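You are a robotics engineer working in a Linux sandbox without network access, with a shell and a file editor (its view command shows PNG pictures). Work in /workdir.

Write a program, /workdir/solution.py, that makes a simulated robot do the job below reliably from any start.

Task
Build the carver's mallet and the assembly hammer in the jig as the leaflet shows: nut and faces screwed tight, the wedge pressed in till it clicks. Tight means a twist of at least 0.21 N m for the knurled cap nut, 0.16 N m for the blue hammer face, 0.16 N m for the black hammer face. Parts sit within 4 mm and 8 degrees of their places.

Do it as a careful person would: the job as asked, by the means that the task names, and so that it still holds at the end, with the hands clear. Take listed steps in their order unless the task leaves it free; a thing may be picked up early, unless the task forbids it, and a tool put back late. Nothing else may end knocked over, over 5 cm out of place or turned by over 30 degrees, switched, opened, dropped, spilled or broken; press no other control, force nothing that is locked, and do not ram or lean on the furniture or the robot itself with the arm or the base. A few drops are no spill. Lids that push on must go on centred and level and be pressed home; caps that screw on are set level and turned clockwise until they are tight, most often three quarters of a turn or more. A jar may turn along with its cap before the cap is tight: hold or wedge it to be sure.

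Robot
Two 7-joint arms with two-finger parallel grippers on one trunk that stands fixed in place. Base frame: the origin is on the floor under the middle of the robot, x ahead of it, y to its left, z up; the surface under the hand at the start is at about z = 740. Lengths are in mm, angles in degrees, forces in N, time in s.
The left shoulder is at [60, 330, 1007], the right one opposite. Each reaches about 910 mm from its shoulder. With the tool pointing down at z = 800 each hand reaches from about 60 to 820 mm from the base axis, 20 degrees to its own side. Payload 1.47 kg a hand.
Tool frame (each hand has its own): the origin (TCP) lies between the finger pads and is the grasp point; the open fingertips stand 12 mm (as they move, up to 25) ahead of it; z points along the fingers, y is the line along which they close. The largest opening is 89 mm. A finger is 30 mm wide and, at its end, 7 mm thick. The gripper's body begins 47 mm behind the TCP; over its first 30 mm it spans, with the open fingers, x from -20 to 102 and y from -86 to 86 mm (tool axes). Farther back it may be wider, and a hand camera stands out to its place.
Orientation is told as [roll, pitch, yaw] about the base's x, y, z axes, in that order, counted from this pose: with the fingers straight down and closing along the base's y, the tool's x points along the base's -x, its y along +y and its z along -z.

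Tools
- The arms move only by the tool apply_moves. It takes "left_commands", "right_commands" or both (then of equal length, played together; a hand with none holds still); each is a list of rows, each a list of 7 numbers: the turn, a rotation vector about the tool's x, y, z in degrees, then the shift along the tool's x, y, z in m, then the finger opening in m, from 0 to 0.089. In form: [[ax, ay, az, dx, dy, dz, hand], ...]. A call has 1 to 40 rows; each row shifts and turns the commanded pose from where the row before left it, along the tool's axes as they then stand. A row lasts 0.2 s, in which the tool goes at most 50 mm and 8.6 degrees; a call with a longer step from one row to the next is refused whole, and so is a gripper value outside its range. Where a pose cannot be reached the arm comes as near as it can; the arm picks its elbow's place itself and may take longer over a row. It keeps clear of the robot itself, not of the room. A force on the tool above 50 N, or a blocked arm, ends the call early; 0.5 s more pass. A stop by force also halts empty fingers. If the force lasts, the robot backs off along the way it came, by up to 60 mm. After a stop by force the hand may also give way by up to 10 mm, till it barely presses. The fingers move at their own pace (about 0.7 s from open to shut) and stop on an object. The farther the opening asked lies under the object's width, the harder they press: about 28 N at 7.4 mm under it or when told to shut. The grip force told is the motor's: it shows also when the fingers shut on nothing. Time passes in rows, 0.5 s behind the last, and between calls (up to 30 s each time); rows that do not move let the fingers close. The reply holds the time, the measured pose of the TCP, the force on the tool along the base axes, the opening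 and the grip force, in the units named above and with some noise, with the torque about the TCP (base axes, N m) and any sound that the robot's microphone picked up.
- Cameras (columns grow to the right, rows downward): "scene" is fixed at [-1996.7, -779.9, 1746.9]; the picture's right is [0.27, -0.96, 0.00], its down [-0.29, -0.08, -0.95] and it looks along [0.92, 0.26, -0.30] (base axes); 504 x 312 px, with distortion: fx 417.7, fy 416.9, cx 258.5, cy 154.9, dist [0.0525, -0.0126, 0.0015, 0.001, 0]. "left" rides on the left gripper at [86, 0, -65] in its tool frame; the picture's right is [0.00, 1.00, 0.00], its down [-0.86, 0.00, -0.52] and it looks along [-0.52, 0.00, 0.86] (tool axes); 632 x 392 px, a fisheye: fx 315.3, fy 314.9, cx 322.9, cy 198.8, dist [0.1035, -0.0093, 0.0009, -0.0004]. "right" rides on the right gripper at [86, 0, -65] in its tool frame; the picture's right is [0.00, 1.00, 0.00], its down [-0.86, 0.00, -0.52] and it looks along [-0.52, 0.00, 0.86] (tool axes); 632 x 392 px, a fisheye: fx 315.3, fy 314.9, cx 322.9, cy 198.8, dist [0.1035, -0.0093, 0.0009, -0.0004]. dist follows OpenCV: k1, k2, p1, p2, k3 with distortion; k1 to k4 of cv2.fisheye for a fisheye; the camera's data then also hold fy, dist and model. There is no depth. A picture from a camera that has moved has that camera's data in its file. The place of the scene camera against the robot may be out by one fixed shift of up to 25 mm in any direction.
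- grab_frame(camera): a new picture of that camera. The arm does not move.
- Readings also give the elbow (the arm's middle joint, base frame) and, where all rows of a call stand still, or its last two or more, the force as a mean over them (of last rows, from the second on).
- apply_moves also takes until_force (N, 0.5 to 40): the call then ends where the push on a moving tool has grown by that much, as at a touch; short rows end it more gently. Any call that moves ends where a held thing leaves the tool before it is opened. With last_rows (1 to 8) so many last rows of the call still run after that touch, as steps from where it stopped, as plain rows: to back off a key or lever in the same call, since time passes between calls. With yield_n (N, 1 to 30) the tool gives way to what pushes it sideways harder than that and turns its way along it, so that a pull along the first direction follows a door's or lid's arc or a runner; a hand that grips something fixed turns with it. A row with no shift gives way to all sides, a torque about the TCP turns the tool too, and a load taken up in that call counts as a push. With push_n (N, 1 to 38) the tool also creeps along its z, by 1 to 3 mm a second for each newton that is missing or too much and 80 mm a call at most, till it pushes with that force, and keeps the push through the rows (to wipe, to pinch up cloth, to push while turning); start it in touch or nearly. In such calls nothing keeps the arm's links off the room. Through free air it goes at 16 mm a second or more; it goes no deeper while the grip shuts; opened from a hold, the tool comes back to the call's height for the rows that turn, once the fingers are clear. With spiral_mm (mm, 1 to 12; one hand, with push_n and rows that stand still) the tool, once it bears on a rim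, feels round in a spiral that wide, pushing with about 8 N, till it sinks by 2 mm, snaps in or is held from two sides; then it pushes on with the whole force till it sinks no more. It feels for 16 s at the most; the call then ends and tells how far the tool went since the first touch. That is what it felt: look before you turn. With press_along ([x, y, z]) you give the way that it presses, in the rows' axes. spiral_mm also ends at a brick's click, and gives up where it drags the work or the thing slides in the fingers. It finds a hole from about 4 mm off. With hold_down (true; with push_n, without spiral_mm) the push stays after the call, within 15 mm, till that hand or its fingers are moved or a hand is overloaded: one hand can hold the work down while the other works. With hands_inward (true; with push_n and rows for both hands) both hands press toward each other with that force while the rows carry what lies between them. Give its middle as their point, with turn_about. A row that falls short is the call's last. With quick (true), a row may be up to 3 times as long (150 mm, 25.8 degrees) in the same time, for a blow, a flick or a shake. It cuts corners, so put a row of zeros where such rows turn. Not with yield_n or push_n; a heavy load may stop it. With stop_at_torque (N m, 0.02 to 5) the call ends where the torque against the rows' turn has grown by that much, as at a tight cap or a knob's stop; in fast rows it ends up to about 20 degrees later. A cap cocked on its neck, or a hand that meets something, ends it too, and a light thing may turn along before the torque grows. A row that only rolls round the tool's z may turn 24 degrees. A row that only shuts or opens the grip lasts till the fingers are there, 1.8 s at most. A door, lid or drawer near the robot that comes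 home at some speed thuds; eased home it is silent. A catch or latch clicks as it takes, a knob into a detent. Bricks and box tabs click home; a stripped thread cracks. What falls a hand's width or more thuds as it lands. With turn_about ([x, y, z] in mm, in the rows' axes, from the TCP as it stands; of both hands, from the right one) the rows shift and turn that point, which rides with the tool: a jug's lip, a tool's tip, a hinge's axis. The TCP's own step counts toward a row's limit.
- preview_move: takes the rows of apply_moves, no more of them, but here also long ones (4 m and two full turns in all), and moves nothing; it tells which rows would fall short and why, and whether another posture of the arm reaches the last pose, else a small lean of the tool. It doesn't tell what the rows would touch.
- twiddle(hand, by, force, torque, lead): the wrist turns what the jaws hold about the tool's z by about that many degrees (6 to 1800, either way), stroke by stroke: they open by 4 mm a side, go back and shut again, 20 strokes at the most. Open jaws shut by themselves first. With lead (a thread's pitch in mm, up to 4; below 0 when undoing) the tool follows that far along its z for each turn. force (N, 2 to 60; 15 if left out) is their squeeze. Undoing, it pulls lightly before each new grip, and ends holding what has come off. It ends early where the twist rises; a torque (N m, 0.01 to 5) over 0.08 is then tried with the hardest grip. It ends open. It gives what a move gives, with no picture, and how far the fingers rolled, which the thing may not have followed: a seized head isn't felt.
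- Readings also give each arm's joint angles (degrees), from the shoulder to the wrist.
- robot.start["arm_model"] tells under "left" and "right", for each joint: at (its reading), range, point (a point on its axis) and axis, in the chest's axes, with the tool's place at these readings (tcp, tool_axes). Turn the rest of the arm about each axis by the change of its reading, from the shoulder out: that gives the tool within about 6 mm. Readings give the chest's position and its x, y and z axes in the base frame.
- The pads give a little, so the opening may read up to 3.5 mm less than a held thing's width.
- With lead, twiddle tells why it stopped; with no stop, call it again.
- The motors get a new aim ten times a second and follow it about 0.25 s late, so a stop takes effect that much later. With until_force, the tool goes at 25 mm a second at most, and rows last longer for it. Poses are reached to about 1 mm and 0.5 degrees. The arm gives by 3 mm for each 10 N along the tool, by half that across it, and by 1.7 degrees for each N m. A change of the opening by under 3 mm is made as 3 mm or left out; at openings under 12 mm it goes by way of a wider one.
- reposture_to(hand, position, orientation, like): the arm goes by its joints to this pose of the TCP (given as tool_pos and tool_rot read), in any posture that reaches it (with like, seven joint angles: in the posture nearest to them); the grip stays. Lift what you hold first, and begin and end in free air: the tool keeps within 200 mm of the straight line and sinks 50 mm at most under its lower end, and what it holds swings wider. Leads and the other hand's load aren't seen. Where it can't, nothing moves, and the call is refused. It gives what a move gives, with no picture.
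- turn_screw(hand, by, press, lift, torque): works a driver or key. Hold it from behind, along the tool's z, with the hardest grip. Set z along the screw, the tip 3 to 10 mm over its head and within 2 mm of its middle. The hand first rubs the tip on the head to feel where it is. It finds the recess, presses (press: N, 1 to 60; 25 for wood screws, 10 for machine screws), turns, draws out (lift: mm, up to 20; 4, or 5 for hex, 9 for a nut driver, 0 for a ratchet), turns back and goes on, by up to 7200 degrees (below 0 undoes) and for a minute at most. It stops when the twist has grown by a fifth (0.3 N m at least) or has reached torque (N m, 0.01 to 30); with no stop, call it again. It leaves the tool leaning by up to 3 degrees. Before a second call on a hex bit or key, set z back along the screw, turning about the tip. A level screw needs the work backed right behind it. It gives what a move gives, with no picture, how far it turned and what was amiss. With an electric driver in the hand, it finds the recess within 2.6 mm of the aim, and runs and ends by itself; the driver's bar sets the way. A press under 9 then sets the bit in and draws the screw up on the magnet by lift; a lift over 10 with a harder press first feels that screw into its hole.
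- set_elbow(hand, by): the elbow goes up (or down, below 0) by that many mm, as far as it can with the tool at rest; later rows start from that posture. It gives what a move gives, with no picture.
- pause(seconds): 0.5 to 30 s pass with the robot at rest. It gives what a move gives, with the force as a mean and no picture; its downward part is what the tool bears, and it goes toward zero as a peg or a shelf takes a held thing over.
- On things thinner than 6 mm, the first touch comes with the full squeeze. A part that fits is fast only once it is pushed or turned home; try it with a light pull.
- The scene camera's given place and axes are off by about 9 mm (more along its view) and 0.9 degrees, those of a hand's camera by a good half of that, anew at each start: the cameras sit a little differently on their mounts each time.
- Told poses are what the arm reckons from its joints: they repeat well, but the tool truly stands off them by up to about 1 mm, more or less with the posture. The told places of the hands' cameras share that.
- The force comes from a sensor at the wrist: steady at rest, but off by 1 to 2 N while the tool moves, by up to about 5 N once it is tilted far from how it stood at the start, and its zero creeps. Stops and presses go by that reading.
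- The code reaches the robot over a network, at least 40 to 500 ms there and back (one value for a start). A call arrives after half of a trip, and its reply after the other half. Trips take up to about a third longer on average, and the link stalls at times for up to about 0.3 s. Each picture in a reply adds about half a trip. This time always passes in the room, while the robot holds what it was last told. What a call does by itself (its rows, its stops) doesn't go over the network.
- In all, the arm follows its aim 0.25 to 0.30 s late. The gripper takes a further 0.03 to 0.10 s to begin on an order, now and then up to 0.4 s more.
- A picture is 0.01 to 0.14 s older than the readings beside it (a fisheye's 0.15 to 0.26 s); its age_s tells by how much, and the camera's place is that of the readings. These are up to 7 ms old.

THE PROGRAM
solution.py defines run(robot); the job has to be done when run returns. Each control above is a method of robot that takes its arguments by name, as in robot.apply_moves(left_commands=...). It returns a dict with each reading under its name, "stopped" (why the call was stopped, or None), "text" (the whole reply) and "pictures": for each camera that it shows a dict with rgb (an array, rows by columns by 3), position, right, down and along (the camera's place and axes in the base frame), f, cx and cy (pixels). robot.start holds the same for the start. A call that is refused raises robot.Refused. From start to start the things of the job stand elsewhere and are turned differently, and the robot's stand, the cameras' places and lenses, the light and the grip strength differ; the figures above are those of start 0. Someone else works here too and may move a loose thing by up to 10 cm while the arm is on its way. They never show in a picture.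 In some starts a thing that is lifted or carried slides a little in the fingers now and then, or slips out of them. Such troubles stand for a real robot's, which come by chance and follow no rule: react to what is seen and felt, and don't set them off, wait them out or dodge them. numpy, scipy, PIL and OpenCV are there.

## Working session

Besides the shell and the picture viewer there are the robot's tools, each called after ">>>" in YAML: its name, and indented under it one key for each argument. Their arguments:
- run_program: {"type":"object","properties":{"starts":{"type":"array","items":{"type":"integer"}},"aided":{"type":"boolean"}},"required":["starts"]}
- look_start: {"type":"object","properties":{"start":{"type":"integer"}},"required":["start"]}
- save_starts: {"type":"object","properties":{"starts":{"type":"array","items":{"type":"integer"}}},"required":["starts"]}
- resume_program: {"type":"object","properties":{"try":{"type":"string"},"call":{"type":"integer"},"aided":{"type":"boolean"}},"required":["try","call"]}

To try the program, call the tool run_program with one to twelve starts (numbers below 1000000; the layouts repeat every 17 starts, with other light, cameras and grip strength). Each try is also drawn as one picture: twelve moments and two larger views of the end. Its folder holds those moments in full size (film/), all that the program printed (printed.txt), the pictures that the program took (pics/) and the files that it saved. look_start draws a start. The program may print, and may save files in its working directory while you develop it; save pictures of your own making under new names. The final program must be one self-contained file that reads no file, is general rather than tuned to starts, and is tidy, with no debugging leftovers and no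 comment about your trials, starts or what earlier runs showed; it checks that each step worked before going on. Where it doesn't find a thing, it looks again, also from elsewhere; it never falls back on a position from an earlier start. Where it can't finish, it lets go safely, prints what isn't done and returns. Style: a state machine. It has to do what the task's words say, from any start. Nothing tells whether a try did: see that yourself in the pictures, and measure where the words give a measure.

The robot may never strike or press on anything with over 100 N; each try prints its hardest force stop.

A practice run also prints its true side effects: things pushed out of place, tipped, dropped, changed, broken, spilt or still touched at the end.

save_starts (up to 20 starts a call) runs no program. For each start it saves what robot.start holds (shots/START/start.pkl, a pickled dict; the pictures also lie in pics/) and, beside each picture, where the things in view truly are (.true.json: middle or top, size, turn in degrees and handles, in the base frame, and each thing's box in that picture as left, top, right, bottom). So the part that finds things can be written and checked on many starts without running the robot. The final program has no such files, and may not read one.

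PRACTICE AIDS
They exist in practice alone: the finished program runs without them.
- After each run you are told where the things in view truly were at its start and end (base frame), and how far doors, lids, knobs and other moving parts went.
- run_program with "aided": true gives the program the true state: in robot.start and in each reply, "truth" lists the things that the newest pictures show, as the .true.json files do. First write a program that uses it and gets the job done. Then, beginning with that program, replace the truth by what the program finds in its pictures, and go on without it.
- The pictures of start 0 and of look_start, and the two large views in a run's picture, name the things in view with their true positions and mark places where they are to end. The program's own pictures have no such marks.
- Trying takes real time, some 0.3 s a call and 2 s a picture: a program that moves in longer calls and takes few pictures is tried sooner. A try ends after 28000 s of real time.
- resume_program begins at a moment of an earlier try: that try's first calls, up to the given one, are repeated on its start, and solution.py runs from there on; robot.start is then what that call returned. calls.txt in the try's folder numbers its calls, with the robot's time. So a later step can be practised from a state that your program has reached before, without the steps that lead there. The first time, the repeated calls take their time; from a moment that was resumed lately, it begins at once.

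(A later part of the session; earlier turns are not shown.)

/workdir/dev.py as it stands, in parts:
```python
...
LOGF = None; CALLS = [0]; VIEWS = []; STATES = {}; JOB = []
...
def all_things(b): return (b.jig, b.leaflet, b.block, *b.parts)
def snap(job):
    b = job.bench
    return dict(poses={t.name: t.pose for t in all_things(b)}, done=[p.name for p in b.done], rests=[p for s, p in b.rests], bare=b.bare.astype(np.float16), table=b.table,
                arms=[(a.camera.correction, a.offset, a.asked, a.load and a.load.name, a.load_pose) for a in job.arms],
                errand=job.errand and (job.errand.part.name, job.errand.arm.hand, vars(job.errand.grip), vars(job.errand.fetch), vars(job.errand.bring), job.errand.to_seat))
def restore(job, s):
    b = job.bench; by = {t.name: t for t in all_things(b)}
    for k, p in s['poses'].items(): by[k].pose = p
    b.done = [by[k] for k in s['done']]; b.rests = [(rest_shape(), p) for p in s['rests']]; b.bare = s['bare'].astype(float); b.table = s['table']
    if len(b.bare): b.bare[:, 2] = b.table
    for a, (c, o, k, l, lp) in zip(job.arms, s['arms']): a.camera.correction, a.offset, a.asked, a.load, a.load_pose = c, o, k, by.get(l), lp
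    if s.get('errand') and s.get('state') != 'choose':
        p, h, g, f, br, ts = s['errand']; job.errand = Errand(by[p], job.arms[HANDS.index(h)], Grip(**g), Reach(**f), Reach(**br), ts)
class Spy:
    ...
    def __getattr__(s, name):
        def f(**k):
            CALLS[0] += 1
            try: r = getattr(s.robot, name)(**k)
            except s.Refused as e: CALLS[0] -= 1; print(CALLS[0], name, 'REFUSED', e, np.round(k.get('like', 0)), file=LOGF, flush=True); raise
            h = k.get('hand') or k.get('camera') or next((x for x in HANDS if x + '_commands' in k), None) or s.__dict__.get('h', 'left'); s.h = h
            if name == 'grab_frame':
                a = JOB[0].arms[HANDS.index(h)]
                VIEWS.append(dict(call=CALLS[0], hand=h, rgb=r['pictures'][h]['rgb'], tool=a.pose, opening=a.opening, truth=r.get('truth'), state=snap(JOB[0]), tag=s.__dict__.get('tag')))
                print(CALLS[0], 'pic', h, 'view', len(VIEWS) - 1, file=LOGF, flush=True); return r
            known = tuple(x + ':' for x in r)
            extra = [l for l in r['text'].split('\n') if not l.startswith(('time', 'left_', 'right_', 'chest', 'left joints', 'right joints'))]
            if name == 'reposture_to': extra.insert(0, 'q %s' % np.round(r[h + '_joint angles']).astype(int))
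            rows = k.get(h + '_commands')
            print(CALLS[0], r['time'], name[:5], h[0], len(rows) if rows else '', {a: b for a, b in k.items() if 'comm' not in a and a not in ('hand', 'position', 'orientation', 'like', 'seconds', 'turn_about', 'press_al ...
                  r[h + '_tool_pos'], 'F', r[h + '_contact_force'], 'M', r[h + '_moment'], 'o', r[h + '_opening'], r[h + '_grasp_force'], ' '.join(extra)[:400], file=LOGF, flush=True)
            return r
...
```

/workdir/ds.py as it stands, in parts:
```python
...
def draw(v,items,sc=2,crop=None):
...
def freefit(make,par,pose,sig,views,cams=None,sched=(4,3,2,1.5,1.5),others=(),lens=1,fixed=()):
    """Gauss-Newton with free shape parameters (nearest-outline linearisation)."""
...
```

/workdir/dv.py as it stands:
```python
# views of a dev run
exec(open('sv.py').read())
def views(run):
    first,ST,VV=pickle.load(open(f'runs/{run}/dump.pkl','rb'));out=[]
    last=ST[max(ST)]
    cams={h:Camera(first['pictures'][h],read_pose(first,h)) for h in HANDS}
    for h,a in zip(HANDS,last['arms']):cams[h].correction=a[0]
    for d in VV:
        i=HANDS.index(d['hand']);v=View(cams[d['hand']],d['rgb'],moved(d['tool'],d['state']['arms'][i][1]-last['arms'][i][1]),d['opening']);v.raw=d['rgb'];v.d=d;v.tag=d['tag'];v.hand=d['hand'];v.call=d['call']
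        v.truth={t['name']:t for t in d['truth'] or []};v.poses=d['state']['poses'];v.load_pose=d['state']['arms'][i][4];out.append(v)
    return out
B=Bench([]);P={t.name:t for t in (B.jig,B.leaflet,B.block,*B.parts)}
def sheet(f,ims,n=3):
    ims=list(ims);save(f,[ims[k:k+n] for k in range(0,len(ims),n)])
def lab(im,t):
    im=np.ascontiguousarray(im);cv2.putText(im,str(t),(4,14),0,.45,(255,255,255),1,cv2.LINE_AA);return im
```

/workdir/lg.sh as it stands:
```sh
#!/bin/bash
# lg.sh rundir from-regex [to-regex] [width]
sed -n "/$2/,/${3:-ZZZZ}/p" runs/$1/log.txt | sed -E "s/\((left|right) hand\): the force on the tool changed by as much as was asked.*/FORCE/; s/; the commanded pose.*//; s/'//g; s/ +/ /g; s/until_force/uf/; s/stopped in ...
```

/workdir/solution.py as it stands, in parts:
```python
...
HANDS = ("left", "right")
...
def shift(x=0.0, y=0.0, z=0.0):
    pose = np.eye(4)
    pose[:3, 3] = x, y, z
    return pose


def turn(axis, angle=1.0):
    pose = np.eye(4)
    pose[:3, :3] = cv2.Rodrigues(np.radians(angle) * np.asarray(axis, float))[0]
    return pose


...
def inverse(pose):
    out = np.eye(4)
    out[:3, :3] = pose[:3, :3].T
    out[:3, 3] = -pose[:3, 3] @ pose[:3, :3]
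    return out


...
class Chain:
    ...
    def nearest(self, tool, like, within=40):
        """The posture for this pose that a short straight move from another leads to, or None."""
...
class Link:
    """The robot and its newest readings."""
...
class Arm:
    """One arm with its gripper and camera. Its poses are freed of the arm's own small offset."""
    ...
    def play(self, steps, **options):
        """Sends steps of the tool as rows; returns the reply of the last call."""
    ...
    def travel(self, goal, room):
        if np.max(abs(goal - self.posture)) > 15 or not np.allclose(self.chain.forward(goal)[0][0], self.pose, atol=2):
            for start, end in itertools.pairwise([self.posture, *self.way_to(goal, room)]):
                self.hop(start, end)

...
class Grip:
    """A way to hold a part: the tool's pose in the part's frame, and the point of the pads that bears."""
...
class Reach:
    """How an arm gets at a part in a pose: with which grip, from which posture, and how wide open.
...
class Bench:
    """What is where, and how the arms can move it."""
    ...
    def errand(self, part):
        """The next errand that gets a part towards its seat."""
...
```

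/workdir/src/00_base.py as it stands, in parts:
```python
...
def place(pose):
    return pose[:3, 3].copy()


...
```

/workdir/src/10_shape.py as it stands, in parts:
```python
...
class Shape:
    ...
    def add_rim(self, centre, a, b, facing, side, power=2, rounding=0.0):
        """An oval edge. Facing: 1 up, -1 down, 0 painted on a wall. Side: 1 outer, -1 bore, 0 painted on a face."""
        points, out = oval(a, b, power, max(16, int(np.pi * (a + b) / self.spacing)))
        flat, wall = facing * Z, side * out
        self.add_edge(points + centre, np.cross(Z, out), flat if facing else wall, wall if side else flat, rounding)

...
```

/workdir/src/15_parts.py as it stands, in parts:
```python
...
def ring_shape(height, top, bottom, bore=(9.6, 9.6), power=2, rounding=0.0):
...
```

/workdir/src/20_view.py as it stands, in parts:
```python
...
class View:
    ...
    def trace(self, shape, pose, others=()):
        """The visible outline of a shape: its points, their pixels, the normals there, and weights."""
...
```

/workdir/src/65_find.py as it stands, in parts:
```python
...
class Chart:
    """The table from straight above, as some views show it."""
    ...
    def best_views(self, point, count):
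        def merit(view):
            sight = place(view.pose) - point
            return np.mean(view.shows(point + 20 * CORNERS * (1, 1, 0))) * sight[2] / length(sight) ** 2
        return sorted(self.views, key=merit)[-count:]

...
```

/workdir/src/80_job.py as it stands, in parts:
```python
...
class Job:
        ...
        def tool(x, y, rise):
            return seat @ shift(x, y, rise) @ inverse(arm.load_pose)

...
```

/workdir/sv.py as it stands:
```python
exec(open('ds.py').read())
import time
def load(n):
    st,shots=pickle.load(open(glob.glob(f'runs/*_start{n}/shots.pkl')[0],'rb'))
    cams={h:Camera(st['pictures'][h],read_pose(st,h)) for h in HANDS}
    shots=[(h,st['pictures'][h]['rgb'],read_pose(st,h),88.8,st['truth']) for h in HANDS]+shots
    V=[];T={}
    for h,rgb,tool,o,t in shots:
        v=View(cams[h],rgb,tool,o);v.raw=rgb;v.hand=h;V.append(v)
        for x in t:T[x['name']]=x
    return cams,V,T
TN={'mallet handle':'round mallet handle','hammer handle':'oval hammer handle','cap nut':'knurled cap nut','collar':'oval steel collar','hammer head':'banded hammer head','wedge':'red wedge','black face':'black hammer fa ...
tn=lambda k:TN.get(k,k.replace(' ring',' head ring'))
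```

```bash
cd /workdir
python3 - <<'E'
d=open('dev.py').read()
d=d.replace("vars(job.errand.grip), vars(job.errand.fetch), vars(job.errand.bring), job.errand.to_seat))","vars(job.errand.grip), flat(job.errand.fetch), flat(job.errand.bring), job.errand.to_seat))")
d=d.replace("Reach(**f), Reach(**br)","unflat(f), unflat(br)")
d=d.replace("def snap(job):","def flat(r): return r and {**vars(r), 'grip': vars(r.grip), 'helper': flat(r.helper)}\ndef unflat(d): return d and Reach(**{**d, 'grip': Grip(**d['grip']), 'helper': unflat(d['helper'])})\ndef snap(job):")
d=d.replace("if name == 'reposture_to': extra","if name == 'preview_move': print(CALLS[0], 'preview', r['text'][:400].replace('\\n', ' '), file=LOGF, flush=True); return r\n            if name == 'reposture_to' or len(k.get(h + '_commands', '')) > 3: extra")
open('dev.py','w').write(d)
E
cat > x1.py <<'E'

def run(robot):
    np.set_printoptions(precision=0, suppress=True, linewidth=200)
    link = Link(robot); arms = [Arm(link, h) for h in HANDS]; l, r = arms; l.other, r.other = r, l
    room = Bench(arms).room(); r.travel(r.home, room)
    for q, steps in (([-63, 90, 85, 129, 7, 24, -115], [turn(Z, 8)] * 3), ([-63, 90, 85, 129, 7, 24, 60], [turn(Z, 8)] * 3), ([-63, 90, 85, 129, 7, 24, 60], [shift(z=10), shift(z=-10)] * 4)):
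        l.travel(np.array(q, float), room); print('at', l.posture)
        p = robot.preview_move(left_commands=[[0, 0, 8, 0, 0, 0, .05]] * 20); print({k: v for k, v in p.items() if k != 'pictures'})
        for sgn in (1, -1):
            for k in range(4):
                q0 = l.posture; rep = l.play(steps if sgn > 0 else [inverse(s) for s in steps]); print('  ', l.posture, 'mine', l.chain.nearest(l.pose, q0), 'reach' in rep['text'], rep['stopped'])
E
cat src/*.py x1.py > solution.py
```

```text
(no output)
```

>>> run_program:
  starts: [4]
  aided: true

```text
start 4: the program ran to its end; ended at 51 s after 31 calls; force stops 0; side effects: none; picture: runs/016_start4/film.png
truly, at the start (base frame, mm): round mallet handle middle [522.0, 180.0, 770.0], turned -91.0 degrees; brass cone middle [463.0, 363.0, 747.0], turned -113.0 degrees; brown head ring middle [362.0, 159.0, 746.0], turned 15.0 degrees; cream head ring middle [559.0, 506.0, 749.0], turned -112.0 degrees; red head ring middle [688.0, 197.0, 745.0], turned 68.0 degrees; yellow head ring middle [574.0, 289.0, 749.0], turned 59.0 degrees; black head ring middle [736.0, -8.0, 745.0], turned -11.0 degrees; orange head ring middle [347.0, 281.0, 748.0], turned -4.0 degrees; brass disc middle [372.0, 11.0, 744.0], turned -16.0 degrees; oval hammer handle middle [552.0, -185.0, 767.0], turned -81.0 degrees; oval steel collar middle [388.0, -87.0, 746.0], turned -135.0 degrees; banded hammer head middle [521.0, -367.0, 762.0], turned 12.0 degrees; knurled cap nut middle [421.0, 75.0, 750.0], turned 94.0 degrees; red wedge middle [717.0, -116.0, 747.0], turned 115.0 degrees; blue hammer face middle [425.0, -398.0, 752.0], turned -132.0 degrees; black hammer face middle [743.0, -281.0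, 752.0], turned -128.0 degrees
truly, at the end (base frame, mm): round mallet handle middle [522.0, 180.0, 770.0], turned -91.0 degrees; brass cone middle [463.0, 363.0, 747.0], turned -113.0 degrees; brown head ring middle [362.0, 159.0, 746.0], turned 15.0 degrees; cream head ring middle [559.0, 506.0, 749.0], turned -112.0 degrees; red head ring middle [688.0, 197.0, 745.0], turned 68.0 degrees; yellow head ring middle [574.0, 289.0, 749.0], turned 59.0 degrees; black head ring middle [736.0, -8.0, 745.0], turned -11.0 degrees; orange head ring middle [347.0, 281.0, 748.0], turned -4.0 degrees; brass disc middle [372.0, 11.0, 744.0], turned -16.0 degrees; oval hammer handle middle [552.0, -185.0, 767.0], turned -81.0 degrees; oval steel collar middle [388.0, -87.0, 746.0], turned -135.0 degrees; banded hammer head middle [521.0, -367.0, 762.0], turned 12.0 degrees; knurled cap nut middle [421.0, 75.0, 750.0], turned 94.0 degrees; red wedge middle [717.0, -116.0, 747.0], turned 115.0 degrees; blue hammer face middle [425.0, -398.0, 752.0], turned -132.0 degrees; black hammer face middle [743.0, -281.0, 752.0], turned -128.0 degrees
758.0]}, {'name': 'red head ring', 'centre': [688.0, 197.0, 745.0], 'size': [52.0, 52.0, 10.0], 'yaw': 68.0, 'tilt': 0, 'foot_top_z': [740.0, 750.0]}, {'name': 'yellow head ring', 'centre': [574.0, 289.0, 749.0], 'size': [54.0, 54.0, 18.0], 'yaw': 59.0, 'tilt': 0, 'foot_top_z': [740.0, 758.0]}, {'name': 'black head ring', 'centre': [736.0, -8.0, 745.0], 'size': [56.0, 56.0, 10.0], 'yaw': -11.0, 'tilt': 0, 'foot_top_z': [740.0, 750.0]}, {'name': 'orange head ring', 'centre': [347.0, 281.0, 748.0], 'size': [58.0, 58.0, 16.0], 'yaw': -4.0, 'tilt': 0, 'foot_top_z': [740.0, 756.0]}, {'name': 'brass disc', 'centre': [372.0, 11.0, 744.0], 'size':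 [52.0, 52.0, 8.0], 'yaw': -16.0, 'tilt': 0, 'foot_top_z': [740.0, 748.0]}, {'name': 'oval hammer handle', 'centre': [552.0, -185.0, 767.0], 'size': [32.0, 23.0, 237.0], 'yaw': -81.0, 'tilt': 90, 'foot_top_z': [755.0, 780.0]}, {'name': 'oval steel collar', 'centre': [388.0, -87.0, 746.0], 'size': [38.0, 27.0, 12.0], 'yaw': -135.0, 'tilt': 0, 'foot_top_z': [740.0, 752.0]}, {'name': 'banded hammer head', 'centre': [521.0, -367.0, 762.0], 'size': [44.0, 50.0, 108.0], 'yaw': 12.0, 'tilt': 90, 'foot_top_z': [740.0, 784.0]}, {'name': 'knurled cap nut', 'centre': [421.0, 75.0, 750.0], 'size': [32.0, 32.0, 20.0], 'yaw': 94.0, 'tilt': 0, 'foot_top_z': [740.0, 760.0]}, {'name': 'red wedge', 'centre': [717.0, -116.0, 747.0], 'size': [32.0, 14.0, 33.0], 'yaw': 115.0, 'tilt': 90, 'foot_top_z': [740.0, 754.0]}, {'name': 'blue hammer face', 'centre': [425.0, -398.0, 752.0], 'size': [46.0, 46.0, 24.0], 'yaw': -132.0, 'tilt': 0, 'foot_top_z': [740.0, 764.0]}, {'name': 'black hammer face', 'centre': [743.0, -281.0, 752.0], 'size': [46.0, 46.0, 25.0], 'yaw': -128.0, 'tilt': 180, 'foot_top_z': [740.0, 764.0]}]}
   [-63.  86.  85. 129.  15.  24.  55.] mine [-63.  87.  85. 129.  13.  24.  56.] False None
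   [-63.  86.  85. 129.  15.  25.  54.] mine [-62.  86.  85. 129.  16.  25.  54.] False None
   [-63.  87.  85. 129.  14.  24.  55.] mine [-63.  86.  85. 129.  16.  25.  54.] False None
   [-63.  86.  85. 129.  14.  24.  55.] mine [-63.  87.  85. 129.  13.  24.  56.] False None
   [-63.  86.  85. 129.  15.  25.  54.] mine [-63.  86.  85. 129.  16.  25.  54.] False None
   [-63.  86.  85. 129.  16.  25.  54.] mine [-63.  86.  85. 129.  16.  25.  54.] False None
   [-63.  86.  85. 129.  14.  25.  55.] mine [-63.  86.  85. 129.  16.  25.  54.] False None
   [-63.  86.  85. 129.  15.  24.  54.] mine [-63.  86.  85. 129.  15.  25.  54.] False None
```

```bash
cd /workdir && cut -c1-420 runs/016_start4/printed.txt | sed "s/'truth.*//" | head -22; ./lg.sh 015_start4 "== approach black face left" "== take" 200 | head
```

```text
at [ -63.   89.   85.  129.    9.   24. -116.]
{'stopped': None, 'text': 'left hand would fall short: row 13, 14, 15, 16, 17, 18, 19, 20 (row 13: joint 2, 7 at its end (1 is at the shoulder); short by 2.0 mm and 4.0 degrees; another posture of the arm reaches the last pose)', 'left hand would fall short': 'row 13, 14, 15, 16, 17, 18, 19, 20 (row 13: joint 2, 7 at its end (1 is at the shoulder); short by 2.0 mm and 4.0 degrees; another posture of the arm reaches t
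   [ -63.   94.   85.  129.   -2.   24. -133.] mine [ -63.   93.   85.  129.   -0.   24. -134.] False None
   [ -64.   99.   85.  129.  -12.   25. -149.] mine [ -63.   95.   85.  129.   -3.   24. -156.] False None
   [ -64.  104.   86.  128.  -23.   26. -166.] mine None False None
   [ -64.  116.   88.  126.  -43.   32. -176.] mine None False None
   [ -64.  110.   87.  127.  -36.   29. -156.] mine None False None
   [ -64.  106.   86.  128.  -27.   26. -138.] mine [ -63.   94.   85.  129.   -3.   24. -156.] False None
   [ -64.  101.   85.  129.  -18.   25. -121.] mine [ -63.   94.   85.  129.   -3.   24. -132.] False None
   [ -64.   97.   85.  129.   -8.   24. -104.] mine [ -63.   94.   85.  129.   -2.   24. -108.] False None
at [-63.  89.  85. 129.  10.  24.  58.]
{'stopped': None, 'text': 'every row is in reach', 'every row is in reach': '', 
   [-63.  93.  85. 129.   1.  24.  40.] mine [-63.  93.  85. 129.   1.  24.  40.] False None
   [-64.  98.  85. 129. -10.  24.  24.] mine [-63.  94.  85. 129.  -2.  24.  18.] False None
   [-64. 102.  86. 129. -20.  25.   7.] mine [-63.  95.  85. 129.  -4.  24.  -4.] False None
   [-64. 105.  86. 128. -26.  27. -12.] mine [-63.  94.  85. 129.  -2.  24. -30.] False None
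   [-64. 100.  85. 129. -16.  24.   4.] mine [-63.  95.  85. 129.  -4.  24.  -4.] False None
   [-64.  95.  85. 129.  -5.  24.  21.] mine [-63.  95.  85. 129.  -4.  24.  20.] False None
   [-63.  91.  85. 129.   6.  24.  37.] mine [-63.  91.  85. 129.   4.  24.  38.] False None
   [-63.  87.  85. 129.  14.  24.  55.] mine [-63.  86.  85. 129.  16.  25.  54.] False None
at [-63.  87.  85. 129.  14.  24.  55.]
{'stopped': None, 'text': 'every row is in reach', 'every row is in reach': '', 
== approach black face left tilt 0 after call 414 cpu 4
415 685.7 repos r [400.7, 60.4, 1041.8] F [-0.1, 0.0, -0.1] M [0.0, 0.0, -0.02] o 67.6 0.1 q [46 8 3 96 0 77 4]
416 688.1 repos r [329.5, -520.4, 1100.3] F [0.0, -0.1, 0.2] M [0.01, 0.0, -0.03] o 67.6 0.0 q [-33 -28 -1 121 0 87 0]
417 690.2 repos l [400.1, 58.9, 822.1] F [-0.3, 0.1, 0.2] M [-0.04, -0.04, -0.01] o 41.2 0.1 q [ 32 7 6 135 -1 38 -6]
418 691.2 apply l 1 [400.1, 60.3, 822.4] F [-0.1, 0.2, 0.0] M [-0.05, -0.01, 0.0] o 68.5 0.1 
419 pic left view 30
 # seen [-0.26 -1.07 0. ] 0.929
== take black face left tilt 0 after call 419 cpu 4
```

```bash
cd /workdir && cat > t.py <<'E'
exec(open('dv.py').read())
V=views('012_start3');ims=[]
for v in V:
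    if v.tag[1] in('brass disc','cap nut','brass cone','collar','hammer head','wedge') and v.tag[0] in('approach','bring'):
        p=P[v.tag[1]];pose=v.poses[p.name] if v.tag[0]=='approach' else v.tool@v.load_pose
        ims.append(lab(draw(v,[(p.shape,pose)],2,(320,300)),v.tag))
sheet('v/a.png',ims,4)
E
python3 t.py
```

```text
(no output)
```

View /workdir/v/a.png

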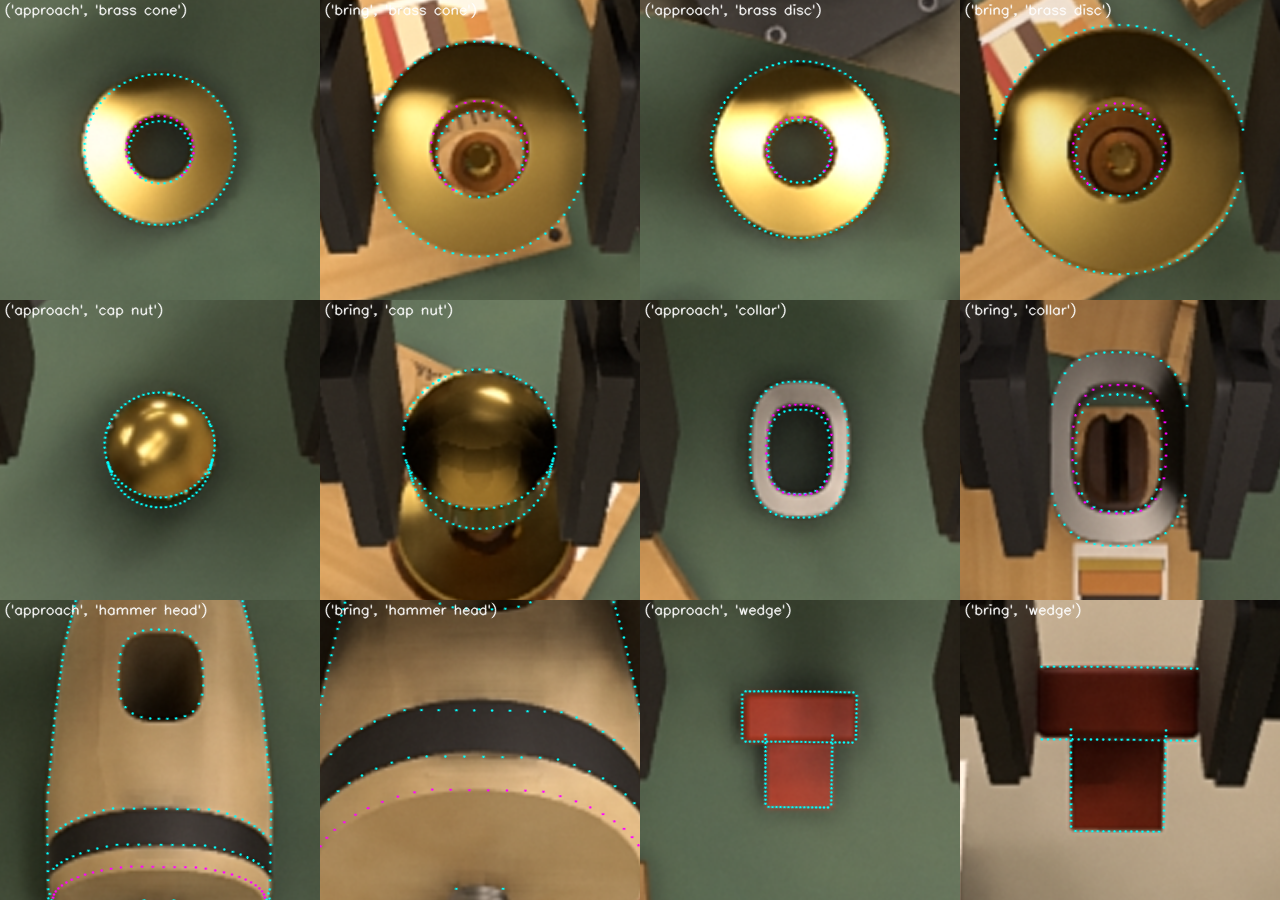

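```bash
cd /workdir && cat > t.py <<'E'
exec(open('dv.py').read())
def mk(top,bot,bore,rounding,h):
    s=ring_shape(h,(top,top),(bot,bot),rounding=rounding);s.add_rim(h*Z,bore,bore,1,0);return s
ims=[]
for r in('012_start3','012_start4','012_start12'):
    V=views(r);vs=[v for v in V if v.tag[1]=='brass disc' and v.tag[0]=='approach'];pose=vs[0].poses['brass disc']
    vs+=Chart([v for v in V if v.tag[0]=='survey'],740).best_views(place(pose),4)
    par,p=freefit(mk,dict(top=25,bot=26,bore=10.5,rounding=0.0,h=8),pose,(2,2,.3,0,0,0),vs,fixed=('h','rounding'))
    v=[v for v in V if v.tag==('bring','black face') or v.tag==('let_go','collar')]
    for v in v:
        sh=mk(**par);pp=v.poses['brass disc']
        if len(v.trace(sh,pp)[0])>30:ims.append(draw(v,[(sh,pp)],3,(420,260)))
sheet('v/a.png',ims[:3],3)
E
python3 t.py
```

```text
n 5 med 0.343 sup 0.803 [401.8   86.55 739.64] [ 1. -0. -0.] [ 0. -0.  1.] {'top': 25.28, 'bot': 25.15, 'bore': 10.54, 'rounding': 0.0, 'h': 8.0}
n 5 med 0.36 sup 0.775 [371.65  10.77 740.41] [ 1. -0. -0.] [0. 0. 1.] {'top': 25.1, 'bot': 25.12, 'bore': 10.54, 'rounding': 0.0, 'h': 8.0}
n 5 med 0.312 sup 0.782 [449.   -81.83 740.18] [ 1. -0. -0.] [ 0. -0.  1.] {'top': 25.18, 'bot': 25.33, 'bore': 10.52, 'rounding': 0.0, 'h': 8.0}
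```

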